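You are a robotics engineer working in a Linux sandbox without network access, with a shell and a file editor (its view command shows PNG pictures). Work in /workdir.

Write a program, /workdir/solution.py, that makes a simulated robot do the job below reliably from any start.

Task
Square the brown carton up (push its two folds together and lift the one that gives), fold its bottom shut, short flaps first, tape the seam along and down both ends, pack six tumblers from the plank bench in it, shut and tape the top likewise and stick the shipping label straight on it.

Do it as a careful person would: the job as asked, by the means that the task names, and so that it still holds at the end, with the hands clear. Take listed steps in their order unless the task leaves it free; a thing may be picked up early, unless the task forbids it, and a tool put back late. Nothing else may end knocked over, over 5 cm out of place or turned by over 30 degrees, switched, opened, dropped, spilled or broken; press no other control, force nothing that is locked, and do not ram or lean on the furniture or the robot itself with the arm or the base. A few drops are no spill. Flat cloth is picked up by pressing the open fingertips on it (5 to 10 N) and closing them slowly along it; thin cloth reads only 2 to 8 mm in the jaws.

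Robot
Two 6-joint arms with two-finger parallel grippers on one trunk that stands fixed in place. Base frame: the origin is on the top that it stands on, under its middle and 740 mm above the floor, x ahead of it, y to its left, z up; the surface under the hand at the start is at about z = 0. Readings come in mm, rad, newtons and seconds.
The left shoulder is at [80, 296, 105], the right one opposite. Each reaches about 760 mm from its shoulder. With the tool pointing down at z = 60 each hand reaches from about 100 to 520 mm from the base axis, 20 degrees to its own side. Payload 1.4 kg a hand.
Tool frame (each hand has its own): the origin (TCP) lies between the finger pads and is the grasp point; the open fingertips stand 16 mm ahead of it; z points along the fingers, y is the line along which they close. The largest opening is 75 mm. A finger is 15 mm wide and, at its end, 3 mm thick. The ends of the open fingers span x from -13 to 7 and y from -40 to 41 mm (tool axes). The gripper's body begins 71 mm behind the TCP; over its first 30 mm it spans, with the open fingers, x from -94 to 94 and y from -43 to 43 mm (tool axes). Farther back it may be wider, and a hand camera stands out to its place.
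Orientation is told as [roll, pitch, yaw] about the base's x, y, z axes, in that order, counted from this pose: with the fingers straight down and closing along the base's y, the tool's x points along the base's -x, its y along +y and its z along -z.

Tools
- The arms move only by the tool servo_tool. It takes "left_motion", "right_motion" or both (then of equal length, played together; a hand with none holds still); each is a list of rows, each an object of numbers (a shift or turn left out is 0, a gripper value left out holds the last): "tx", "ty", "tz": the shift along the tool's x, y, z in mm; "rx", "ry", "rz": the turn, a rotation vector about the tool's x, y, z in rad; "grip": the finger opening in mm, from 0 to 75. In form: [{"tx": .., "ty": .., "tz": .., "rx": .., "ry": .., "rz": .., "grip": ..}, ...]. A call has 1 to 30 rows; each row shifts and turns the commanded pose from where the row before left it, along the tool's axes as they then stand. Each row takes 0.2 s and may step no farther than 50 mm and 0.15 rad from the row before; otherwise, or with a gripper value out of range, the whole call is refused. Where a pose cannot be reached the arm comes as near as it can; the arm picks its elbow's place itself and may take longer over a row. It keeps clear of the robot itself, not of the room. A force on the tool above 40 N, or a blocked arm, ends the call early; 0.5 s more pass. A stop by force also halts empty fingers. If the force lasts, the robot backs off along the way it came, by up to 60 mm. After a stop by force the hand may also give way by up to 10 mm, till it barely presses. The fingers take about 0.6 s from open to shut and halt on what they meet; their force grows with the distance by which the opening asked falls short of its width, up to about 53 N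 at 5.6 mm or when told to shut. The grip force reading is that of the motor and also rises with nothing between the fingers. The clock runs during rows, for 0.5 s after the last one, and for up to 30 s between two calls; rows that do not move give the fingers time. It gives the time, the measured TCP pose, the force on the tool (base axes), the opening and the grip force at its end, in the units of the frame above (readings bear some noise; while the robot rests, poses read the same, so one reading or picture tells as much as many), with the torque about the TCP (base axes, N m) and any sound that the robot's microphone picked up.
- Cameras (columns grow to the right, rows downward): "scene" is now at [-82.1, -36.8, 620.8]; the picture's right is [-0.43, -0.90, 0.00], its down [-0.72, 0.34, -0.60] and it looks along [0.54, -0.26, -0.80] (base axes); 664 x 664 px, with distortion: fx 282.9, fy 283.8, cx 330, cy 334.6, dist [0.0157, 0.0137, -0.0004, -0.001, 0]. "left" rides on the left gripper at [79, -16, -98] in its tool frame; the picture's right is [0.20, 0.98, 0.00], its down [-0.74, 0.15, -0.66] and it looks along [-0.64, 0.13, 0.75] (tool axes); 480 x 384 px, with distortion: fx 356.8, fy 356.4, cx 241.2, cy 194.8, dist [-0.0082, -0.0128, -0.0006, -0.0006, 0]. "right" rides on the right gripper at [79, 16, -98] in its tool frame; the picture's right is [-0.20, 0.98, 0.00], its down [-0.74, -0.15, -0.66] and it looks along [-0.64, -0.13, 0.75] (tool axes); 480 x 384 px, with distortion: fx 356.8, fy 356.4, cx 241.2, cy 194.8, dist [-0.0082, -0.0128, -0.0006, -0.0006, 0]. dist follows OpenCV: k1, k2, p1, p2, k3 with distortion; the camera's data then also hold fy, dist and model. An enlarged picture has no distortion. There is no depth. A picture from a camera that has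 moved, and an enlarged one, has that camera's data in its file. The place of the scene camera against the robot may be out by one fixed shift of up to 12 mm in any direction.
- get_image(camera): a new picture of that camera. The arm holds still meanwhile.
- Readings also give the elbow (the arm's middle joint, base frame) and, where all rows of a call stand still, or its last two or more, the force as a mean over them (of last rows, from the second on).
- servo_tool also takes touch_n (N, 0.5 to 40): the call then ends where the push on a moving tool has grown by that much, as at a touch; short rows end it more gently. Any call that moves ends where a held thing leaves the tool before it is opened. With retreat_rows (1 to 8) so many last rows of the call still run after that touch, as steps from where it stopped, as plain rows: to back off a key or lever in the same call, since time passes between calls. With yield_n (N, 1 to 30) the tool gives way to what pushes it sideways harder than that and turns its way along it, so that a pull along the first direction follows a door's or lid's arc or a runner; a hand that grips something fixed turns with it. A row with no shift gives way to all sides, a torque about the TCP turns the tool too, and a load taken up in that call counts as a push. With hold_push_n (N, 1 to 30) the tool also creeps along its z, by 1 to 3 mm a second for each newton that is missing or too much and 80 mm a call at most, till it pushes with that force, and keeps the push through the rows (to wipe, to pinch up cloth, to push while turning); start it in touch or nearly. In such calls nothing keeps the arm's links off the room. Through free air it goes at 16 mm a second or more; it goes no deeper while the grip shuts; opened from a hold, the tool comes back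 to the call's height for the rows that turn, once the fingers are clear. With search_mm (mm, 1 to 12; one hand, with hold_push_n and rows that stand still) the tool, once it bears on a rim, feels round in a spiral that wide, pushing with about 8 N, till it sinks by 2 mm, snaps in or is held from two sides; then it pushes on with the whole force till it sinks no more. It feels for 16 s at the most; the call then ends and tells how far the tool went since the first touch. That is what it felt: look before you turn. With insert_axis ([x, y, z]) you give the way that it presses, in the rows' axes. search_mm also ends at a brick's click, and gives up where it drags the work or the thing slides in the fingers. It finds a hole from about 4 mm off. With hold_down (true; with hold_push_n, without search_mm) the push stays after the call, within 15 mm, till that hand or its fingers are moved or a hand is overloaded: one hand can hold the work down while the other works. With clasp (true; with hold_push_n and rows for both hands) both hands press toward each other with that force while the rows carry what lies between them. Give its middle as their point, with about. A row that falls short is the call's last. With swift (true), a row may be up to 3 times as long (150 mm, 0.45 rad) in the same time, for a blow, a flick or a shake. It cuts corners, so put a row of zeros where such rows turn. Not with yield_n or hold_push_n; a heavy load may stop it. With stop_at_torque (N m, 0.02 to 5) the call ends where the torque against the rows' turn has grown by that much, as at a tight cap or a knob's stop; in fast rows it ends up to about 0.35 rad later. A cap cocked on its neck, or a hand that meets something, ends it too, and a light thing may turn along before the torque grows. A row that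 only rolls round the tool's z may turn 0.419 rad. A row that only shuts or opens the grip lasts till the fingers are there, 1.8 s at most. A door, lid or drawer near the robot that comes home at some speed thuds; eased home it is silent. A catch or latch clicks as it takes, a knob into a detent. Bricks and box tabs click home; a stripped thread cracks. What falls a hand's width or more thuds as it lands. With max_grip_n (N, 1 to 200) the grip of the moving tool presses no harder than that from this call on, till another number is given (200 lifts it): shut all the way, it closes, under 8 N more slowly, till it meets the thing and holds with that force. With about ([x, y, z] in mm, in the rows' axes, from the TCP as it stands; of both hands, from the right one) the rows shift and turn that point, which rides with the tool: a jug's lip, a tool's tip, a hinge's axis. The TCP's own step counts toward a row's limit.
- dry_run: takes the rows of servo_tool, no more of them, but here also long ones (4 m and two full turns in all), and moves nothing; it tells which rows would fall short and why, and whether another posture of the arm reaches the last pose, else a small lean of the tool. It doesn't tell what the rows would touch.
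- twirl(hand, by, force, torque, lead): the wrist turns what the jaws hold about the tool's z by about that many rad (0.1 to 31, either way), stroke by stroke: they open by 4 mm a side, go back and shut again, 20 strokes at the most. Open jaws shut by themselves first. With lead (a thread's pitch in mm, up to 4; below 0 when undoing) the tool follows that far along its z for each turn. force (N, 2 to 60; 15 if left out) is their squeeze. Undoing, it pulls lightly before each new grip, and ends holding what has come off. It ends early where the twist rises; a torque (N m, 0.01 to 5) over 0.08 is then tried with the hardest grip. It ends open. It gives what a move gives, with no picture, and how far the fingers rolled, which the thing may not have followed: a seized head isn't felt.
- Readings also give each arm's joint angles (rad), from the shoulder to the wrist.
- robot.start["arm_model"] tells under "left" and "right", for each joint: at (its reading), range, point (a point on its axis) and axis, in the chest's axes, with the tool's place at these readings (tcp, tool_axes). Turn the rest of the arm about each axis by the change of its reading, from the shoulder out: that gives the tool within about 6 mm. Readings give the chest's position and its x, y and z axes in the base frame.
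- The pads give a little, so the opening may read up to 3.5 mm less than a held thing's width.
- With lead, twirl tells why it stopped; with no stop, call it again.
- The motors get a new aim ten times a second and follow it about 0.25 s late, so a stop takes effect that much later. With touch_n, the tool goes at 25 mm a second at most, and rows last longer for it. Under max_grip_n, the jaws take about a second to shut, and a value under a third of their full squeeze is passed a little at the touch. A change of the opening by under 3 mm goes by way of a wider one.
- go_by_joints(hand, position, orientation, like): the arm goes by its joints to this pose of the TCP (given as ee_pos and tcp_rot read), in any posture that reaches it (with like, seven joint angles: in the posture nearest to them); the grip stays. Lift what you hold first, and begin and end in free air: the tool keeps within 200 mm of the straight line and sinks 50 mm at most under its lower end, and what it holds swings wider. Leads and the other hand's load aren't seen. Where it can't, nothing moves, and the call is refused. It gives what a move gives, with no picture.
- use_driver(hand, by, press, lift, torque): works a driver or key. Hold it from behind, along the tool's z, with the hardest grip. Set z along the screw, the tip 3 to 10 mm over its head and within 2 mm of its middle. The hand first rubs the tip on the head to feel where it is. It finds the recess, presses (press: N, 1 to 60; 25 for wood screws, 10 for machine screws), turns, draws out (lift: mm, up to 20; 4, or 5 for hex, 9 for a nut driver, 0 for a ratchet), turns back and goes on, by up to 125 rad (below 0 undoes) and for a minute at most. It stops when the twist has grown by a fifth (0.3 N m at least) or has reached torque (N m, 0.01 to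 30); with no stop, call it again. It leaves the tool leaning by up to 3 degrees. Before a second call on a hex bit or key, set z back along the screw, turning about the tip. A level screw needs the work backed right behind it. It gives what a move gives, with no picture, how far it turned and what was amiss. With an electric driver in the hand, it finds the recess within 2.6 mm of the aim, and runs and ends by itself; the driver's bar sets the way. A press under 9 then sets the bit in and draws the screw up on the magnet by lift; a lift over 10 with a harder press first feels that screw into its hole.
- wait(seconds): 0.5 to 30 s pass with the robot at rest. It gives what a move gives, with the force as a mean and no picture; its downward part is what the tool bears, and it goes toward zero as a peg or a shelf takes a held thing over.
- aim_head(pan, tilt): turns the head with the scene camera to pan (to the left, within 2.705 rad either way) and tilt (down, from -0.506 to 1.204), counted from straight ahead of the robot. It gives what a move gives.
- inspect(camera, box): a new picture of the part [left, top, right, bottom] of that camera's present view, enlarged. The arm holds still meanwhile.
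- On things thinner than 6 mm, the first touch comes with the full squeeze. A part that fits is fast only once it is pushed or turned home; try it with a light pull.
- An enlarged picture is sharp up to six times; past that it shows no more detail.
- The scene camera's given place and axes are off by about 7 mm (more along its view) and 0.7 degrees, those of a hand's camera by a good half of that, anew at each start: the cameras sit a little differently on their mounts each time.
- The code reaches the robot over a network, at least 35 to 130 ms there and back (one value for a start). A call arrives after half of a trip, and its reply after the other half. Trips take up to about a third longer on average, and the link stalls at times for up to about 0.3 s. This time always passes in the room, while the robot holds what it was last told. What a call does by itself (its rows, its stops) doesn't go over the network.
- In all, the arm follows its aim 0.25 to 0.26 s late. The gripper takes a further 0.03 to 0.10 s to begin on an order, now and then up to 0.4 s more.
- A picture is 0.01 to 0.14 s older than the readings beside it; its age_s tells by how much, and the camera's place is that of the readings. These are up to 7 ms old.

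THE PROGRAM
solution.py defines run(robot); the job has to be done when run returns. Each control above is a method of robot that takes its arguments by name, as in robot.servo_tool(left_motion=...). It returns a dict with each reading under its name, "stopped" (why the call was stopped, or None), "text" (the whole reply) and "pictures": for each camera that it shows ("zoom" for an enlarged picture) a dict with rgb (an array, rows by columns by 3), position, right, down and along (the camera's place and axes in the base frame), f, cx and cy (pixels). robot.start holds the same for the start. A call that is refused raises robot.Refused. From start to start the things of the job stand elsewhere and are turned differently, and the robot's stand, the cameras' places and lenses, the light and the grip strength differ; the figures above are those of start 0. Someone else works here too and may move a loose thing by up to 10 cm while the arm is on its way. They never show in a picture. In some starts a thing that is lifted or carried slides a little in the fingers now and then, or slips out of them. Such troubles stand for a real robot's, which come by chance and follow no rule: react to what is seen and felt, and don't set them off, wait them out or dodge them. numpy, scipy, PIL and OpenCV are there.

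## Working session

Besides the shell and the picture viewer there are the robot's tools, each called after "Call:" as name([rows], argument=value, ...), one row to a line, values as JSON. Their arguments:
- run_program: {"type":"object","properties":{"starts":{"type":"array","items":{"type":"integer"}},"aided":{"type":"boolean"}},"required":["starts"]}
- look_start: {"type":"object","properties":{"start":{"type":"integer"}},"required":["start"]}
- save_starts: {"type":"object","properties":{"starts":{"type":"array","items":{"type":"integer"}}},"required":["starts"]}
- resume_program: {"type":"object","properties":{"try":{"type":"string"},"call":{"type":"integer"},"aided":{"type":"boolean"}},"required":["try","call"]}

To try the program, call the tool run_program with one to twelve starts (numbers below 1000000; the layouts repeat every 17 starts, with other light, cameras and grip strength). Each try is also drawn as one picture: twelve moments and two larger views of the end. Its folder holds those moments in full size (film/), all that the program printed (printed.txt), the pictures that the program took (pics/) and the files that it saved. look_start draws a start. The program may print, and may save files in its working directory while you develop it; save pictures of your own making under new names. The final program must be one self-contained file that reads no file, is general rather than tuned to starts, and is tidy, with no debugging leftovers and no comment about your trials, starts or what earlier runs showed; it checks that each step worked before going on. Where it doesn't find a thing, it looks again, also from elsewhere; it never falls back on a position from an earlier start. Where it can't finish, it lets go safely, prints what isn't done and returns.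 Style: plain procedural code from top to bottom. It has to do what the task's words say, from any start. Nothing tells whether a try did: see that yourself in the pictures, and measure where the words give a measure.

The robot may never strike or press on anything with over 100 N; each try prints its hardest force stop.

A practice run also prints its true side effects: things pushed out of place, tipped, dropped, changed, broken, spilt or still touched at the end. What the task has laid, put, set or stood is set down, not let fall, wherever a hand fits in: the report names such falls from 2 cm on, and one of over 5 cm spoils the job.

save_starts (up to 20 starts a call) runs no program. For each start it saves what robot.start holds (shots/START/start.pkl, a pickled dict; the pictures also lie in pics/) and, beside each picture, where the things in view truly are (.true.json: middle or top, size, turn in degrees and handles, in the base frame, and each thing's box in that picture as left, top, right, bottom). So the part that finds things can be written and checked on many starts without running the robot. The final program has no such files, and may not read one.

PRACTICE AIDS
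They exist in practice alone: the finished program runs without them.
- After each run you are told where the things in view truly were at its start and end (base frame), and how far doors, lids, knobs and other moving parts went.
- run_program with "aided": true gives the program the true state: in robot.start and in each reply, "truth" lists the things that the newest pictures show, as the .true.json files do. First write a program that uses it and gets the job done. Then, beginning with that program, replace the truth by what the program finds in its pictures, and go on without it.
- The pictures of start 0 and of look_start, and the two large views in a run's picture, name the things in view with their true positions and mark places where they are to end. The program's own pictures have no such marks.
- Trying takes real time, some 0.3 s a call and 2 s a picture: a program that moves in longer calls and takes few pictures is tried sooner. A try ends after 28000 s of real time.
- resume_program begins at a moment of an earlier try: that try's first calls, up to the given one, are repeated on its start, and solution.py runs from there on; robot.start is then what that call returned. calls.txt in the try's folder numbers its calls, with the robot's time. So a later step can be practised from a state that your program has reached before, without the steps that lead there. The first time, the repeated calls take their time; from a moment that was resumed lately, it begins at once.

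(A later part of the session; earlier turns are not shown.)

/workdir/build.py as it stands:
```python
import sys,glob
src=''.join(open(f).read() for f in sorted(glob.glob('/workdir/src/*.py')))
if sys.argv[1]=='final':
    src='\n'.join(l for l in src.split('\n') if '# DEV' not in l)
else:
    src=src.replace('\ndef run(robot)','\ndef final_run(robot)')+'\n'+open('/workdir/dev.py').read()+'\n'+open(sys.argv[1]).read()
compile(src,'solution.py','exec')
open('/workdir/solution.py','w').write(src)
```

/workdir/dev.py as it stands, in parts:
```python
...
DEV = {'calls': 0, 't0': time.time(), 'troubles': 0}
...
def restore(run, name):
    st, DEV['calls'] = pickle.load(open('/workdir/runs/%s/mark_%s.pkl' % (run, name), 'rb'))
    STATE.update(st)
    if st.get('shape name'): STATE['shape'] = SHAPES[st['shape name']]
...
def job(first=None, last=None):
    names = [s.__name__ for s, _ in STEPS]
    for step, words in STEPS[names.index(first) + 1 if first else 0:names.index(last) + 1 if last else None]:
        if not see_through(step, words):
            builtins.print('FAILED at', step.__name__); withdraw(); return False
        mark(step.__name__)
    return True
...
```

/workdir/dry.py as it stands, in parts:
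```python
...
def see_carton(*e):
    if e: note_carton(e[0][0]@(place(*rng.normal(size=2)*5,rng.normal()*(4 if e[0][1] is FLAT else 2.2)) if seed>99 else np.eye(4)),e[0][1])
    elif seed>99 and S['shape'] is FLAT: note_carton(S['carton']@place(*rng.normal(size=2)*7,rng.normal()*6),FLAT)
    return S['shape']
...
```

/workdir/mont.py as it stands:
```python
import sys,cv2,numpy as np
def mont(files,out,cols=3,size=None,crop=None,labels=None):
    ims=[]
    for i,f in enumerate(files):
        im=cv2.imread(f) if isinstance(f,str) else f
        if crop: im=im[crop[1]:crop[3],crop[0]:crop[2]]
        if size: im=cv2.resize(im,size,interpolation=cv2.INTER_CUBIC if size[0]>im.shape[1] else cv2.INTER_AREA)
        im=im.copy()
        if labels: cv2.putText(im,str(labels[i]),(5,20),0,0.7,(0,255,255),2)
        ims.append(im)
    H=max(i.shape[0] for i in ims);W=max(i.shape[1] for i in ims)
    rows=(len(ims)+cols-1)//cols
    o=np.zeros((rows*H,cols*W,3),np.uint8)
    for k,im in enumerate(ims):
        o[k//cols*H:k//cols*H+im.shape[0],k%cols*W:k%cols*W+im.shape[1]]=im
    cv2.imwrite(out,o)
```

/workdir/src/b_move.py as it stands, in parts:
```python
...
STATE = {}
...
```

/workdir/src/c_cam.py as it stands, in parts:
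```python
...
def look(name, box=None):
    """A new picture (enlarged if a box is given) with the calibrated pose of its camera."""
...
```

View /workdir/v/packed.png

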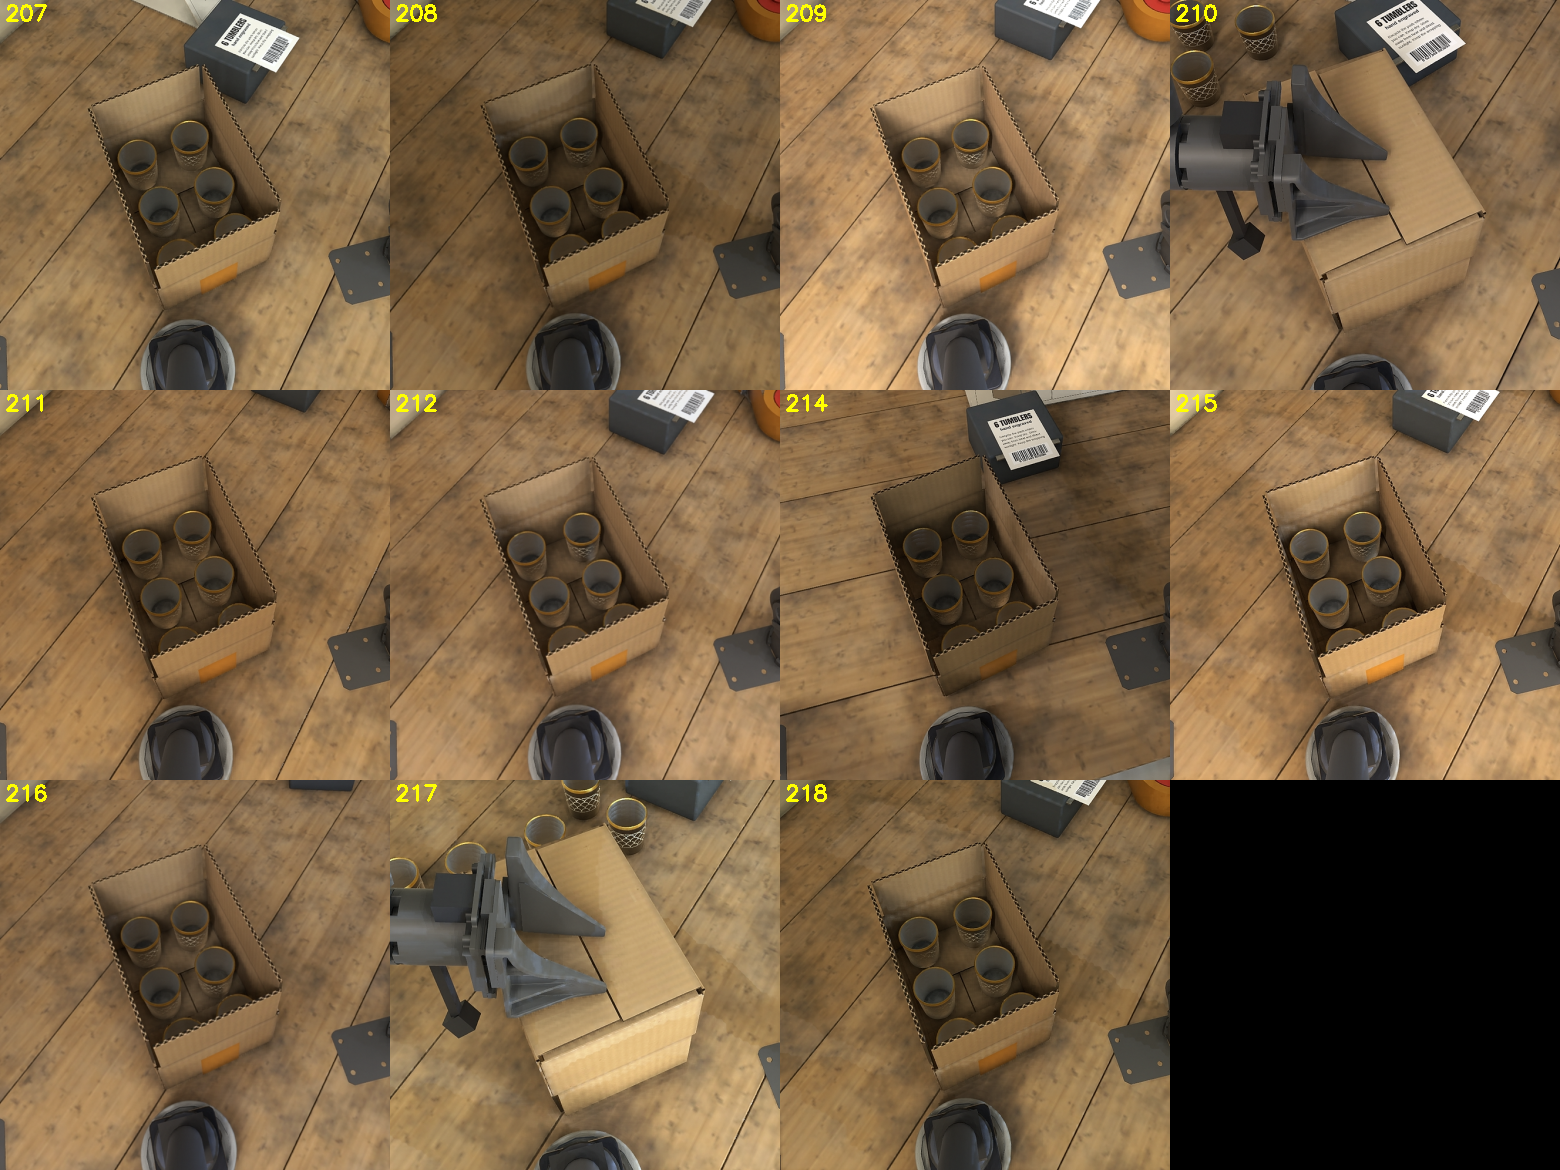

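View /workdir/v/end.png

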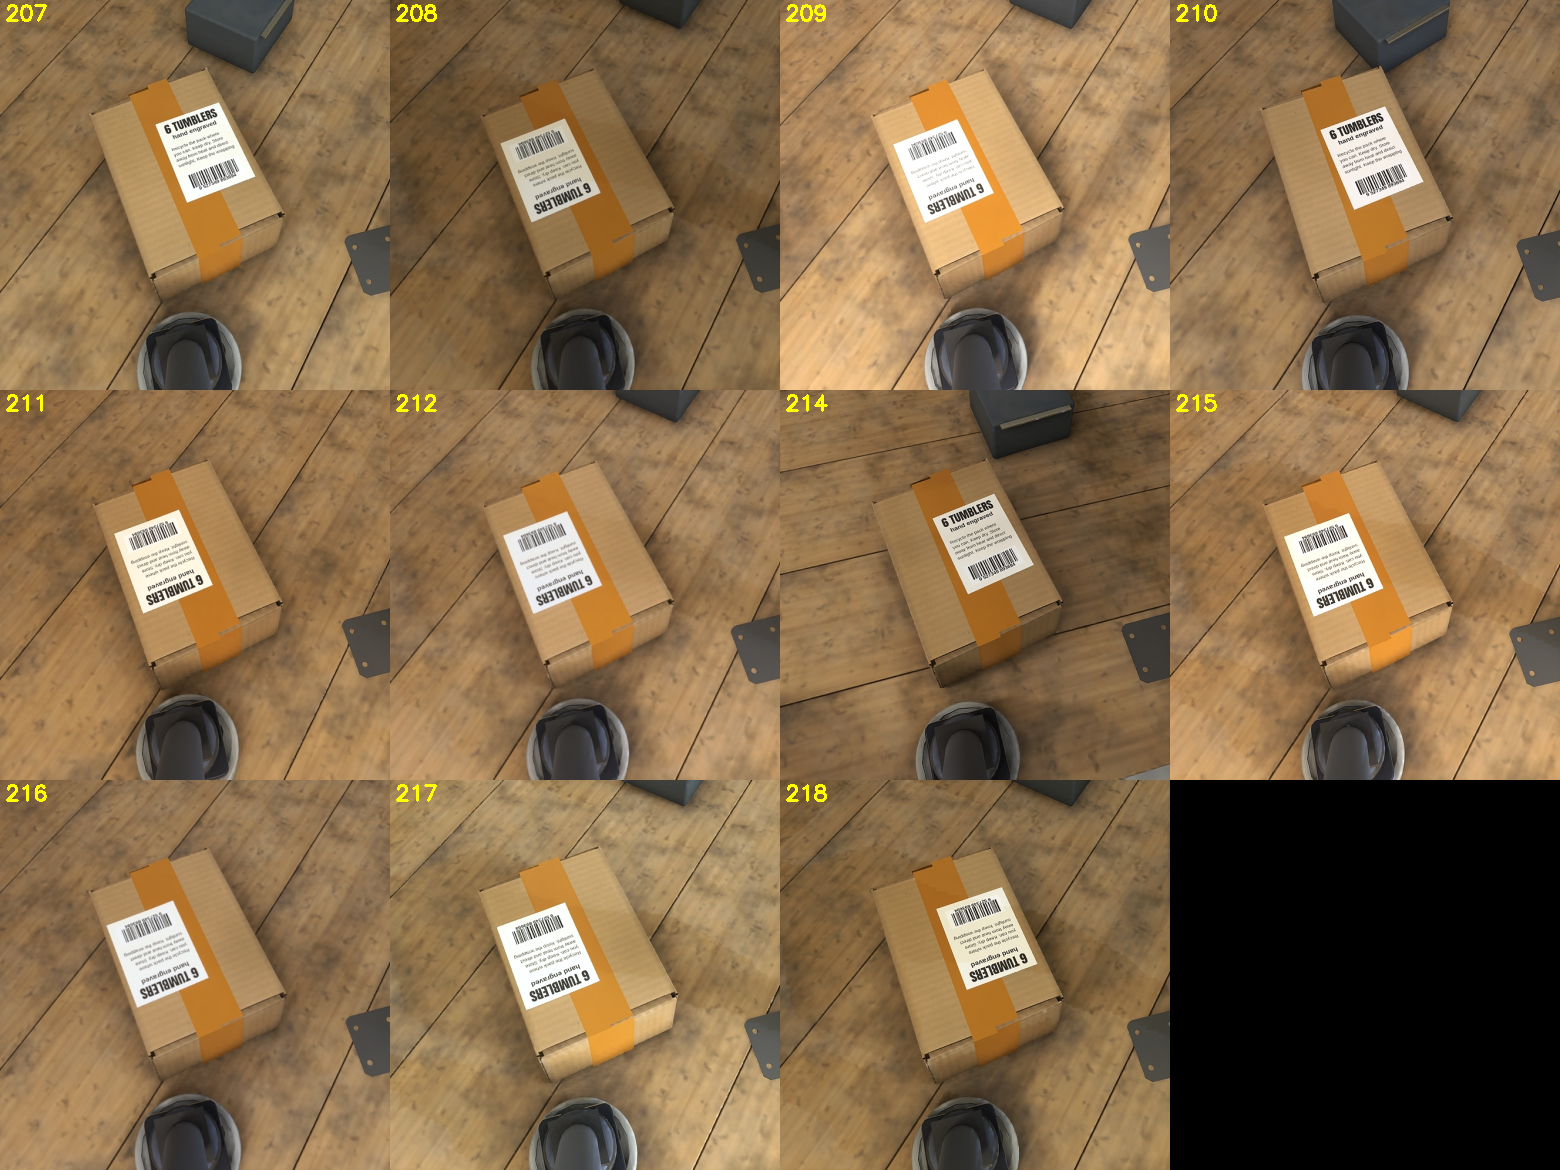

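View /workdir/runs/110_start213/film.png

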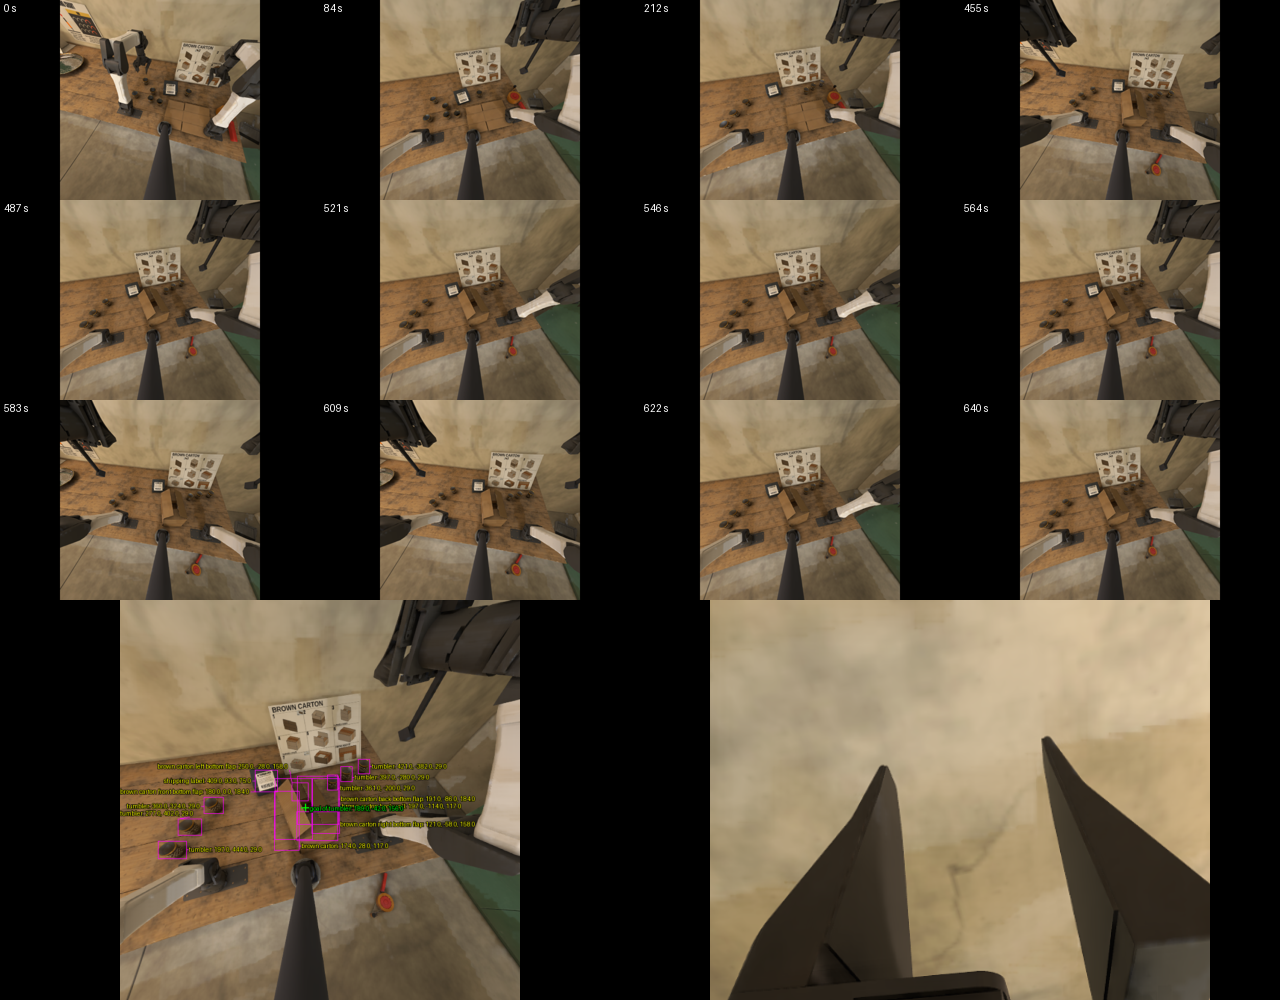

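```bash
cd /workdir; for s in 210 217; do ls runs/110_start$s/pics | grep png | sort -n | tail -42 | tr '\n' ' '; echo; done; ls runs/110_start213/pics | grep png | sort -n | sed -n 60,110p | tr '\n' ' '; echo; sed -n 235,275p runs/110_start213/calls.txt | cut -c1-150; grep -n "^def take_gun" -A40 src/k_tape.py
```

```text
658_zoom.png 659_zoom.png 660_zoom.png 661_zoom.png 662_zoom.png 665_right.png 666_right.png 670_zoom.png 680_zoom.png 683_left.png 684_left.png 696_right.png 697_right.png 701_zoom.png 711_zoom.png 713_left.png 714_left.png 724_left.png 725_left.png 736_right.png 740_zoom.png 747_zoom.png 749_zoom.png 780_zoom.png 810_zoom.png 811_scene.png 812_zoom.png 814_right.png 820_zoom.png 823_zoom.png 826_zoom.png 864_zoom.png 865_scene.png 866_zoom.png 872_scene.png 873_zoom.png 874_scene.png 875_zoom.png 877_zoom.png 886_zoom.png 901_zoom.png 933_zoom.png 
379_right.png 380_right.png 384_zoom.png 394_zoom.png 398_right.png 399_right.png 403_zoom.png 413_zoom.png 416_left.png 421_zoom.png 431_zoom.png 434_left.png 435_left.png 440_zoom.png 447_zoom.png 450_right.png 451_right.png 455_zoom.png 463_zoom.png 465_zoom.png 498_zoom.png 529_zoom.png 530_scene.png 531_zoom.png 533_right.png 540_zoom.png 543_zoom.png 546_zoom.png 586_zoom.png 587_scene.png 588_zoom.png 594_scene.png 595_zoom.png 598_right.png 603_scene.png 604_zoom.png 605_scene.png 606_zoom.png 608_zoom.png 618_zoom.png 635_zoom.png 667_zoom.png 
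171_zoom.png 172_zoom.png 173_zoom.png 174_zoom.png 175_zoom.png 176_zoom.png 177_zoom.png 178_zoom.png 180_zoom.png 190_zoom.png 192_zoom.png 215_zoom.png 217_zoom.png 222_zoom.png 224_zoom.png 230_zoom.png 233_zoom.png 237_zoom.png 239_zoom.png 247_zoom.png 256_zoom.png 258_zoom.png 266_zoom.png 267_scene.png 268_zoom.png 274_scene.png 275_zoom.png 277_right.png 284_zoom.png 288_zoom.png 296_zoom.png 297_scene.png 298_zoom.png 299_scene.png 300_zoom.png 301_zoom.png 302_zoom.png 304_scene.png 305_zoom.png 306_zoom.png 307_zoom.png 309_scene.png 310_zoom.png 311_zoom.png 312_zoom.png 315_scene.png 316_zoom.png 317_zoom.png 318_zoom.png 320_scene.png 323_zoom.png 
235 393.0 s servo_tool
236 394.6 s servo_tool
237 397.6 s servo_tool
238 397.7 s get_image
239 398.5 s inspect
240 404.8 s servo_tool
241 404.9 s get_image
242 406.3 s servo_tool
243 407.7 s servo_tool
244 408.5 s servo_tool
245 409.5 s servo_tool
246 411.7 s servo_tool
247 414.9 s servo_tool
248 415.0 s inspect
249 419.2 s servo_tool
250 420.6 s servo_tool
251 420.7 s inspect
252 423.2 s servo_tool
253 424.6 s servo_tool
254 425.4 s go_by_joints
255 426.6 s servo_tool
256 428.0 s servo_tool
257 428.8 s go_by_joints
258 433.9 s servo_tool
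259 434.0 s inspect
260 434.7 s get_image
261 435.2 s inspect
262 435.4 s get_image
263 437.1 s inspect
264 437.3 s inspect
265 437.5 s inspect
266 442.4 s servo_tool
267 442.4 s get_image
268 444.2 s inspect
269 444.4 s inspect
270 444.6 s inspect
271 445.9 s aim_head
272 446.0 s get_image
273 447.8 s inspect
274 448.0 s inspect
275 448.2 s inspect
196:def take_gun():
197-    see_gun()
198-    draw_gun_near()
199-    STATE.setdefault('gun berth', STATE['gun'])
200-    lift_gun(GUN_GRIP)
201-
202-
203-def resting_gun():
204-    """How the held gun is to lie at its berth: as it first did, or else turned so that the hand has room."""
205-    def margin(gun):
206-        grasp = gun @ STATE['gun grip']
207-        return min(roomiest('right', [[grasp, raised('right', grasp, 100)]], GUN_OPENING)[0],
208-                   gun_hold(gun, True)[0] if flipped else gun_grasp_room(gun), 18)
209-
210-    berth, flipped = STATE['gun berth'], STATE['gun grip'][2, 2] > 0
211-    if not STATE.get('gun dropped'):
212-        return berth
213-    lie = place(0, 2 * ROLL[1], 0) @ FLIPPED if flipped else np.eye(4)  # the roll keeps its place on the bench
214-    return max((swung(berth @ place(along, 0, 0), ROLL, turn) @ lie
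215-                for along in (0, 50, 100) for turn in np.radians([0, 15, -15, 30])), key=margin)
216-
217-
218-def put_gun_down():
219-    gun = resting_gun()
220-    spot = gun @ STATE['gun grip']
221-    travel(right=raised('right', spot, 100))
222-    move(step=15, right=shifted(spot, 25 * Z))
223-    lead = steer('right', shifted(spot, 10 * Z), within=3)
224-    move(step=5, right=shifted(spot, lead - 4 * Z))
225-    STATE['load']['right'] = (0, None)
226-    move(step=5, right=shifted(spot, lead))
227-    let_go('right', GUN_OPENING)
228-    note_gun(gun)
229-    move(step=20, right=[shifted(spot, 30 * Z), raised('right', spot, 80)])
230-
231-
232-def tape_end_in(view, gun):
233-    """How far along and across the gun the tape round its roller lies from where it should, and how surely."""
234-    sight = apply(inverse(gun), view['T'][:3, 3]) - ROLLER
235-    rim = ROLLER + 12 * unit(np.cross(Z, sight)) * np.sign(-sight[1])
236-    grid = level_grid(-60, 45, -70, 70, 0.5) @ rx(np.pi / 2).T
```

```bash
cd /workdir; python3 - <<'E'
import cv2
from mont import mont
L=['210/pics/747_zoom','217/pics/463_zoom','213/pics/274_scene','213/pics/284_zoom','213/pics/288_zoom','213/pics/297_scene']
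mont([cv2.resize(cv2.imread('runs/110_start%s.png'%l),(480,480),interpolation=cv2.INTER_AREA) for l in L],'v/a.png',3,labels=[l.replace('/pics/',' ') for l in L])
E
sed -n 236,437p src/k_tape.py
```

```text
    grid = level_grid(-60, 45, -70, 70, 0.5) @ rx(np.pi / 2).T
    shares = cv2.morphologyEx(tape_shares(view, apply(gun, rim + grid)), cv2.MORPH_OPEN, np.ones((5, 41)))
    shares = cv2.morphologyEx(shares, cv2.MORPH_CLOSE, np.ones((45, 1)))  # bridges the gloss on the roller
    tape = np.zeros((121, 129), np.float32)
    tape[36:], tape[60:, 16:-16], tape[36:60, 16:-16] = -1, 1, -1
    scores = cv2.filter2D(shares - 0.5, -1, tape / np.abs(tape).sum())
    return grid[scores > scores.max() - 0.005].mean(0), scores.max()


def let_gun_hang(first, last):
    """Eases the grip till the gun swings down by its weight, and takes the hand from one pose to another meanwhile."""
    move(right=first)
    for force in (28, 18, 12):
        set_grip('right', 0, max_grip_n=force)
        pause(1)
    snap(corners(where('right'), (-300, 300), (-50, 50), (-100, 300)))  # DEV
    move(turn=0.06, right=last)
    set_grip('right', 0, max_grip_n=200)
    snap(corners(where('right'), (-300, 300), (-50, 50), (-100, 300)))  # DEV


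def turn_gun_over():
    """Lets the gun swing round the fingertips, from the one side of the hand to the other."""
    ways = ([pose(rz(azimuth) @ (330, 0, 350) + (60, -300, 0), leaning(azimuth, tilt)) for tilt in (0.9, 1.3, 1.72)]
            for azimuth in (-0.8, -1.1, -0.5, -1.4))
    way = roomiest('right', ways, ample=60)[1]
    travel(right=way[0])
    let_gun_hang(way[0], way[-1])
    note_gun_grip(shifted(GUN_GRIP, -35 * X))


def recover_gun():
    """Brings a dropped gun to lie right side up where it can be gripped. Each round slides it nearer, or carries it to its
    berth by whatever grip has room."""
    see_gun()
    if len(STATE['packed']) < 6:
        gather_tumblers()
        if gun_grasp_room(STATE['gun'], True) < 10:
            clear_tumblers(WORK_ZONE + gun_lane() + [solid(STATE[key], (-130, 250), (-60, 90), (-99, 99)) for key in ('gun', 'gun berth')])
    for _ in range(10):
        gun = STATE['gun']
        flipped = gun[2, 2] < 0
        if not flipped and gun_grasp_room(gun) > 10:
            STATE['gun dropped'] = False
            return
        margin, grip = max((gun_hold(gun, reversed_, 10) for reversed_ in (flipped, not flipped)), key=lambda hold: hold[0])
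        print('recover gun', flipped, round(margin), grip[0, [0, 2]].round(1))  # DEV
        if margin > 3:
            lift_gun(grip)
            if flipped and grip[0, 0] < 0:
                turn_gun_over()
            put_gun_down()
            see_gun()
        elif not drag_gun(gun_berth()):
            break
    raise Trouble('the dropped tape gun cannot be taken up again')


def true_up_gun():
    """Sees how the upright gun has slid and swung in the fingers, and allows for it."""
    grip = STATE['gun grip']
    for tried in range(3):
        if tried:
            upright = aim('right')
            let_gun_hang(*[upright @ pose(R=ry(-0.45))] * 2)  # the angle that friction still holds
            move(right=upright)
        gun = where('right') @ inverse(grip)
        (along, _, sideways), score = tape_end_in(look_at(corners(gun, (170, 290), (-44,), (-70, 70))), gun)
        print('gun along, sideways', along.round(1), sideways.round(1), score.round(2))  # DEV
        if score > 0.25 and abs(sideways) < 35:
            note_gun_grip(pose(grip[:3, 3] - along * X, ry(sideways / 190) @ grip[:3, :3]))
            if abs(along) < 30:
                return
            break
    raise Trouble('the tape gun is not in the hand as it should be')


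def gun_pose(carton, along, z, slope):
    """The gun with its roller that far along the seam toward the robot, its handle raised by slope (degrees)."""
    c, s = np.cos(np.radians(slope)), np.sin(np.radians(slope))
    return carton @ fingers_at((-along, 0, z), np.array([[c, s, 0], [0, 0, -1], [-s, c, 0]]), ROLLER) @ STATE['gun grip']


def palm_spot(top, spots, opening):
    """The roomiest of these (x, y, lean, yaw) for laying the left hand's fingers on the carton, straight edges down."""
    ways = ([STATE['carton'] @ on_wall(vec(x, y, top + 4), rz(yaw) @ -Y, 0 * Z, lean)] for x, y, lean, yaw in spots)
    return roomiest('left', ways, opening, ['carton'], extra=lambda T: pushing_room('left', T, -PALM_PUSH * Z, opening))[1][0]


def hold_flaps_shut(top):
    """Lays the open left fingers across the seam, and gives that pose. The near finger comes down last, since its tip
    would butt against the edge of the right flap."""
    def press(down, z, back, roll):
        T = shifted(across, z * Z + back * sideways) @ pose(far_tip, rz(-roll)) @ pose(-far_tip)
        return pushing('left', T, -down * Z, PALM)

    forward, sideways, far_tip = STATE['carton'][:3, 0], STATE['carton'][:3, 1], vec(7, 25, 16)
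    for y in (-22, -31, -16):
        across = palm_spot(top, [(-44, y, 0.1 if top > 130 else 0.17, -0.4)], 50)
        travel({'left': 50}, left=press(0, 75, 0, 0.3))
        confirm_carton()
        move(step=10, left=[press(*station) for station in (
            (1, 45, 0, 0.3), (1, 22, 7, 0.3), (1, 10, 9, 0.3), (4, 0, 9, 0.3), (7, 0, 9, 0.25), (7, 0, 9, 0))])
        print('   palm at', tip_in(STATE['carton'], 'left').round() - top * Z)  # DEV
        lean_on('left', 2 * forward - PALM_PUSH * Z, PALM)
        print('   palm at', tip_in(STATE['carton'], 'left').round() - top * Z)  # DEV
        if apply(where('left'), TIP)[2] < top + 12:
            return shifted(across, 9 * sideways)
        move(step=12, left=[where('left'), press(0, 75, 0, 0.3)])
    raise Trouble('the flaps do not go down under the hand')


def tape_seam(shut, depth):
    """The left hand holds the flaps shut; the gun rolls up the far end, along the seam and down the near end, that deep
    on both. Tells whether it laid one unbroken strip and cut it off."""
    top, forward, sideways = shut['height'] + 47.5, STATE['carton'][:3, 0], STATE['carton'][:3, 1]
    offset = np.zeros(3)

    def roller():
        return apply(inverse(STATE['gun grip']), ROLLER)

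    def reached():
        return tip_in(STATE['carton'], 'right', roller()) - top * Z

    def roll(*stations):
        """Each station: along, height over the top, slope, and the pushes toward the robot and down."""
        carton = STATE['carton'] @ pose(offset)
        move(step=7, turn=0.06, right=[pushing('right', gun_pose(carton, along, top + z, slope), -onward * forward - down * Z, roller())
                                       for along, z, slope, onward, down in stations])
        offset[1] = np.clip(offset[1] - 0.6 * reached()[1], -15, 15)
        print('   roll', stations[-1], reached().round(), offset.round(), STATE['reading'].get('heard') or '')  # DEV
        return str(STATE['reading'].get('heard'))

    def roll_on_top(along, slope):
        heard = roll((along, 12, slope, 1, 5.3))
        if along + reached()[0] > 22:
            roll((-reached()[0], 45, slope, 0, 0), (-200, 45, 88, 0, 0))  # tears the tape off while the carton is held
            raise Trouble('the roller is caught')
        offset[0] = np.clip(offset[0] - 0.5 * (along + reached()[0]), -12, 12)
        offset[2] = np.clip(reached()[2] - 12, -12, 12)
        return heard

    def press(down, z=0):
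        return pushing('left', shifted(beside, z * Z), -down * Z)

    across = hold_flaps_shut(top)
    view, bare = carton_view(STATE['carton'], shut, 20), shut | {'taped': False}
    carton, support, skew = fit_skewed(view, bare, fit_carton(view, bare, STATE['carton'], 16, 0.08)[0])
    DEV_CARTON(carton, [support, skew])  # DEV
    if support < 0.55:
        raise Trouble('the carton does not stand shut under the hand')
    note_carton(carton, STATE['shape'], skew)
    STATE['solids']['carton'] = solid(carton, (-105, 105), (-75, 75), (0, top))
    beside = palm_spot(top, [(10, 55, lean, yaw) for yaw in (-0.5, -0.7, -0.3) for lean in (0.5, 0.65)], 10)
    travel(right=gun_pose(carton, -130, top + 40, 88))
    true_up_gun()
    for push in (5.5, 7.5, None):
        if push is None:
            roll((-130, 40, 88, 0, 0))
            raise Trouble('the tape does not take on the far end')
        roll((-130, -depth, 88, 0, 0))
        heard = roll((-116, -depth, 88, 0, 0), (-116, -depth, 88, 1.5, -0.5), (-116, -depth, 88, 3, -1), (-116, -depth, 88, push, -1))
        heard += roll((-116, -25, 88, push, -0.5))
        middle = roll((-116, -4, 88, push, -0.5))
        if 'rip' in heard + middle:
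            break
        roll((-130, -4, 88, 0, 0))
    middle += roll((-116, -4, 88, 1.5, 0))
    offset[0] = np.clip(reached()[0] - 114, -6, 6)
    middle += roll((-116, 8, 88, 1.5, -1))
    for hop in (20, 28, 36):
        middle += roll((-112, hop, 88, 0.5, -1), (-94, hop, 88, 0, 0))
        if reached()[0] < 102:
            break
    middle += roll((-94, 12, 88, 0.5, 3)) + roll_on_top(-88, 88) + roll_on_top(-48, 88)
    snap()  # DEV
    move(step=12, left=[pushing('left', across, -2 * Z, PALM), shifted(across, 20 * Z - 9 * sideways)])
    move(step=12, grips={'left': 10}, left=[press(0, 25), press(4), press(7)])
    lean_on('left', -PALM_PUSH * Z)
    for station in ((-10, 70), (35, 55), (70, 42), (92, 35)):
        middle += roll_on_top(*station)
    middle += roll((102, 12, 30, 1, 4.5), (112, 12, 30, 1, 1), (128, 8, 30, 0, 0))
    offset[[0, 2]] = 0, offset[2] / 2
    middle += roll((128, -15, 30, 0, 0))
    lean_on('left', -2 * forward - PALM_PUSH * Z)
    middle += roll((116, -15, 30, -3, 0.5), (116, -15, 30, -6, 0.7), (116, -27, 30, -6, 0.7))
    roll((116, -depth, 30, -6, 0.7))
    snap()  # DEV
    down = reached()[2] < 14 - depth
    cut = any('snap' in roll((116, -depth, slope, -4, 0)) for slope in (42, 52, 62))
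    roll((135, -depth, 50, 0, 0), (145, 30, 55, 0, 0))
    move(step=15, left=[press(2), press(0, 60)])
    return down and cut and 'rip' in middle and 'snap' not in middle


def tape_shows():
    """Whether the last picture of the carton shows tape all along the seam and down the near end."""
    top = STATE['shape']['height'] + 48
    lines = ([(x, y, top) for x in range(-96, 97, 6) for y in (-12, 12)], [(-104, y, top - z) for z in range(6, 33, 4) for y in (-12, 12)])
    shares = [tape_shares(STATE['carton view'], apply(STATE['carton'], [line])).mean() for line in lines]
    print('tape shows', shares)  # DEV
    return shares[0] > 0.9 and shares[1] > 0.8
```

View /workdir/v/a.png

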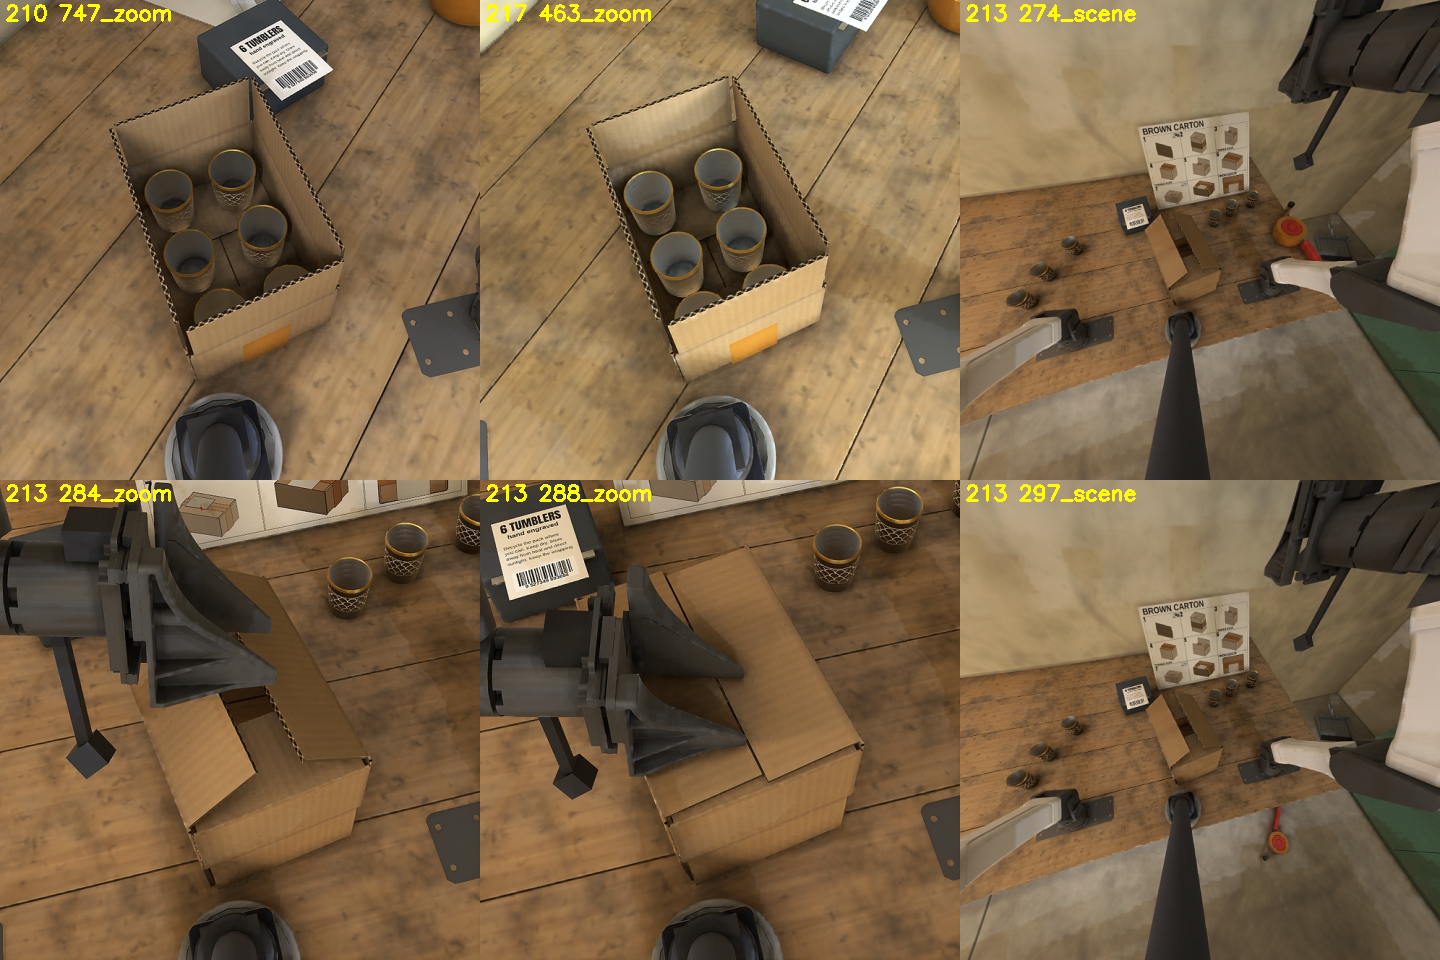

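```bash
cd /workdir; grep -n "MARK pack" runs/109_start203/log.txt; grep -n "^def " dev.py; grep -n "^def mark" -A16 dev.py; cat e.py | head -12; sed -n 636,648p runs/109_start203/calls.txt
```

```text
335:[675] MARK pack clock 1275.0 real 1300 cpu 118
7:def print(*a, **k):
10:def fake_slip(kw):
36:def DEV_VIEW(name, view):
41:def shape_name(shape): return next((n for n, s in SHAPES.items() if s is shape), None)
42:def mark(name):
50:def restore(run, name):
54:def truth(*keys):
56:def angles():
59:def DEV_CARTON(frame, supports):
62:def DEV_TROUBLE(step, tried):
68:def snap(points=None):
71:def from_mark(robot, marks):
78:def job(first=None, last=None):
85:def run(robot):
94:def replay_state(run, call):
103:def felt(h, point=TIP):
108:def same_start(robot, marks, name):
42:def mark(name):
43-    st = {k: v for k, v in STATE.items() if k not in ('robot', 'shape', 'truth')}
44-    for k in ('overview', 'carton view'):
45-        if st.get(k): st[k] = {a: b for a, b in st[k].items() if a not in ('tones', 'card')}
46-    st['reading'] = {k: v for k, v in st['reading'].items() if k != 'pictures'}
47-    st['shape name'] = shape_name(STATE.get('shape'))
48-    pickle.dump((st, DEV['calls']), open('mark_%s.pkl' % name, 'wb'))
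49-    print('MARK', name, 'clock', STATE['reading']['clock'], 'real', round(time.time() - DEV['t0']), 'cpu', round(time.process_time()))
50-def restore(run, name):
51-    st, DEV['calls'] = pickle.load(open('/workdir/runs/%s/mark_%s.pkl' % (run, name), 'rb'))
52-    STATE.update(st)
53-    if st.get('shape name'): STATE['shape'] = SHAPES[st['shape name']]
54-def truth(*keys):
55-    return [t for t in (STATE.get('truth') or []) if any(k in t['name'] for k in keys)]
56-def angles():
57-    short = lambda n: ''.join({'back': 'K', 'bottom': 'b', 'top': 't', 'flap': '', 'wall': ''}.get(w, w[0].upper()) for w in n.split()[2:]) or 'C'
58-    if STATE.get('truth'): print('      ', ' '.join(sorted('%s=%s' % (short(t['name']), round(t['now']) if 'now' in t else (t.get('centre') or t.get('top'), t.get('yaw'), t.get('tilt'))) for t in truth('brown carton'))).replace('.0,', ',').replace(', ', ','))
def experiment(robot):
    DEV['halt']=4
    if abs(robot.start['right_ee_pos'][0]-pickle.load(open('/workdir/shots/1/start.pkl','rb'))['right_ee_pos'][0])<0.3 and abs(robot.start['left_ee_pos'][1]-pickle.load(open('/workdir/shots/1/start.pkl','rb'))['left_ee_pos'][1])<0.3:
        global true_up_gun
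        real=true_up_gun
        def true_up_gun():
            T=aim('right'); say('provoked swing')
            travel(right=raised('right',pose((330,-330,150),leaning(0,0)@rz(0)),130))
            set_grip('right',0,max_grip_n=8); pause(1.5); set_grip('right',0,max_grip_n=200)
            travel(right=shifted(T,60*Z)); move(right=T); real()
    job()
636 1215.7 s go_by_joints
637 1216.6 s servo_tool
638 1218.3 s servo_tool
639 1219.2 s go_by_joints
640 1222.9 s servo_tool
641 1223.1 s inspect
642 1223.9 s get_image
643 1224.5 s inspect
644 1224.7 s get_image
645 1224.9 s inspect
646 1225.8 s inspect
647 1226.7 s inspect
648 1227.4 s inspect
```

```bash
cd /workdir; grep -n " 127[3-6]\.[0-9] s" runs/109_start203/calls.txt; sed -n 1,35p dev.py; sed -n 62,77p dev.py; cat > e_spread.py <<'E'
def experiment(robot):
    reading = STATE['reading']
    restore('109_start203', 'pack')
    DEV.update(halt=3, most=20, snaps=True)
    see_carton()
    STATE['long flaps may jam'] = True
    job('pack', 'tape_top'); look('scene')
E
python3 build.py e_spread.py
```

```text
674:674 1275.0 s servo_tool
675:675 1275.1 s inspect
# ---- development harness (never part of the final program)
import pickle, time, json, os, traceback, builtins, glob
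np.set_printoptions(precision=2, suppress=True, linewidth=220)
DEV = {'calls': 0, 't0': time.time(), 'troubles': 0}
SHAPES = {n: globals()[n] for n in 'FLAT TUBE STANDING HALF_FOLDED BOTTOM_FOLDED BOTTOM_TAPED ON_END UPRIGHT TOP_CREASED TOP_FOLDED TOP_TAPED'.split()}
rad = np.radians
def print(*a, **k):
    with open('log.txt', 'a') as f: builtins.print('[%d]' % DEV['calls'], *a, file=f)
    if a and isinstance(a[0], str) and a[0].startswith(('While', 'Not done', 'The ')): builtins.print('[%d]' % DEV['calls'], *a)
def fake_slip(kw):
    for h in SIDE:
        held = STATE['holding'].get(h)
        if not held or held[0] == 'label': DEV.pop('left to go' + h, None); continue
        if 'left to go' + h not in DEV: DEV['left to go' + h] = DEV.get('slip', lambda n: 1e9)(held[0])
        for k, row in enumerate(kw.get(h + '_motion') or []):
            DEV['left to go' + h] -= np.linalg.norm([row['tx'], row['ty'], row['tz']])
            if DEV['left to go' + h] < 0:
                DEV['left to go' + h] = 1e9; row['grip'] = 56.0
                for m in ('left_motion', 'right_motion'):
                    if m in kw: kw[m] = kw[m][:k + 1]
                return True
class Counted:
    def __init__(s, robot): s._r = robot; s.start = robot.start; s.Refused = robot.Refused
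    def __getattr__(s, name):
        f = getattr(s._r, name)
        def g(**kw):
            DEV['calls'] += 1
            lost = name == 'servo_tool' and fake_slip(kw)
            r = f(**kw)
            if lost: r = dict(r, stopped='emulated: the held thing left the tool')
            if name == 'servo_tool':
                with open('log.pkl', 'ab') as o: pickle.dump((DEV['calls'], dict(STATE['command']), {k: v for k, v in r.items() if k != 'pictures'}), o)
                if r.get('heard') and 'rip' not in str(r['heard']): print('   HEARD', r['heard'])
            return r
        return g
def DEV_TROUBLE(step, tried):
    DEV['troubles'] += 1; DEV['grave'] = DEV.get('grave', 0) + (not any(w in str(__import__('sys').exc_info()[1]) for w in ('not where', 'left the tool')))
    print(''.join(traceback.format_exc().split('\n    ')[0:0]), [f.name for f in traceback.extract_tb(__import__('sys').exc_info()[2])][1:])
    mark('trouble%d' % DEV['troubles']); look('scene')
    if 'carton' in STATE: snap()
    if DEV['grave'] >= DEV.get('halt', 99) or DEV['troubles'] > DEV.get('most', 8): raise Halt()
def snap(points=None):
    if DEV.get('snaps', True):
        v = look_at(corners(STATE['carton'], (-130, 130), (-110, 110), (0, 230)) if points is None else points); angles(); return v
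def from_mark(robot, marks):
    """restores the mark that matches the moment resumed; gives its name"""
    def miss(m):
        r = pickle.load(open('/workdir/runs/%s/mark_%s.pkl' % m, 'rb'))[0]['reading']
        return abs(r['clock'] - robot.start['clock']) / 300 + sum(np.abs(np.subtract(r[h + '_joint angles'], robot.start[h + '_joint angles'])).sum() for h in SIDE)
    m = min(marks, key=miss); restore(*m); builtins.print('resumed', m, DEV['calls']); print('resumed', m)
    return m[1]
```

Call:
resume_program(try="109_start203", call=675, aided=true)

```text
start 203: the program ran to its end; ended at 1580 s after 171 calls; force stops 0; side effects: none; picture: runs/111_start203/film.png
truly, at the start (base frame, mm): brown carton middle [343.0, -463.0, 2.0], turned -45.0 degrees; tumbler middle [296.0, -261.0, 29.0], turned -45.0 degrees; tumbler middle [296.0, -146.0, 29.0], turned -45.0 degrees; tumbler middle [239.0, -89.0, 29.0], turned -45.0 degrees; tumbler middle [182.0, -146.0, 29.0], turned -45.0 degrees; tumbler middle [239.0, -204.0, 29.0], turned -45.0 degrees; tumbler middle [354.0, -204.0, 29.0], turned -45.0 degrees; shipping label middle [469.0, -267.0, 75.0], turned -45.0 degrees; label feeder middle [492.0, -243.0, 38.0], turned -45.0 degrees; brown carton left top flap middle [376.0, -387.0, 8.0], turned to 0.0 degrees (shut 90.0, open 0.0); brown carton front top flap middle [400.0, -406.0, 2.0], turned to 0.0 degrees (shut 90.0, open 0.0); brown carton left wall middle [322.0, -442.0, 8.0], turned to 2.0 degrees (shut 90.0, open 0.0); brown carton back top flap middle [499.0, -505.0, 11.0], turned to 0.0 degrees (shut 90.0, open 0.0); brown carton left bottom flap middle [267.0, -497.0, 8.0], turned to 0.0 degrees (shut 90.0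, open 0.0); brown carton front bottom flap middle [285.0, -521.0, 2.0], turned to 0.0 degrees (shut 90.0, open 0.0); brown carton back bottom flap middle [384.0, -620.0, 11.0], turned to 0.0 degrees (shut 90.0, open 0.0)
truly, at the end (base frame, mm): brown carton middle [175.0, 34.0, 47.0], turned 9.0 degrees; shipping label middle [469.0, -267.0, 75.0], turned -45.0 degrees; brown carton back top flap middle [198.0, -71.0, 93.0], turned to 90.0 degrees (shut 90.0, open 0.0)
truly, parts that move: brown carton left top flap turns from 90 (shut) to 0 (open) degrees: 0 at the start, -1.7 to 110.3 on the way, 90 at the end; brown carton front top flap turns from 90 (shut) to 0 (open) degrees: 0 at the start, -14.1 to 90.3 on the way, 90.3 at the end; brown carton left wall turns from 90 (shut) to 0 (open) degrees: 2 at the start, 2 to 135 on the way, 87.3 at the end; brown carton back top flap turns from 90 (shut) to 0 (open) degrees: 0 at the start, -14.1 to 90.3 on the way, 90 at the end; brown carton left bottom flap turns from 90 (shut) to 0 (open) degrees: 0 at the start, 0 to 152.1 on the way, 89.7 at the end; brown carton front bottom flap turns from 90 (shut) to 0 (open) degrees: 0 at the start, 0 to 90.3 on the way, 90 at the end; brown carton back bottom flap turns from 90 (shut) to 0 (open) degrees: 0 at the start, 0 to 90.3 on the way, 90 at the end; brown carton right top flap turns from 90 (shut) to 0 (open) degrees: -0.1 at the start, -0.1 to 112.6 on the way, 90 at the end
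[777] While taping the top: a move ended early: stopped in row 2 (right hand): the held thing left the tool; the commanded pose is now the measured one
calls 846 clock 1579 real 1129
```

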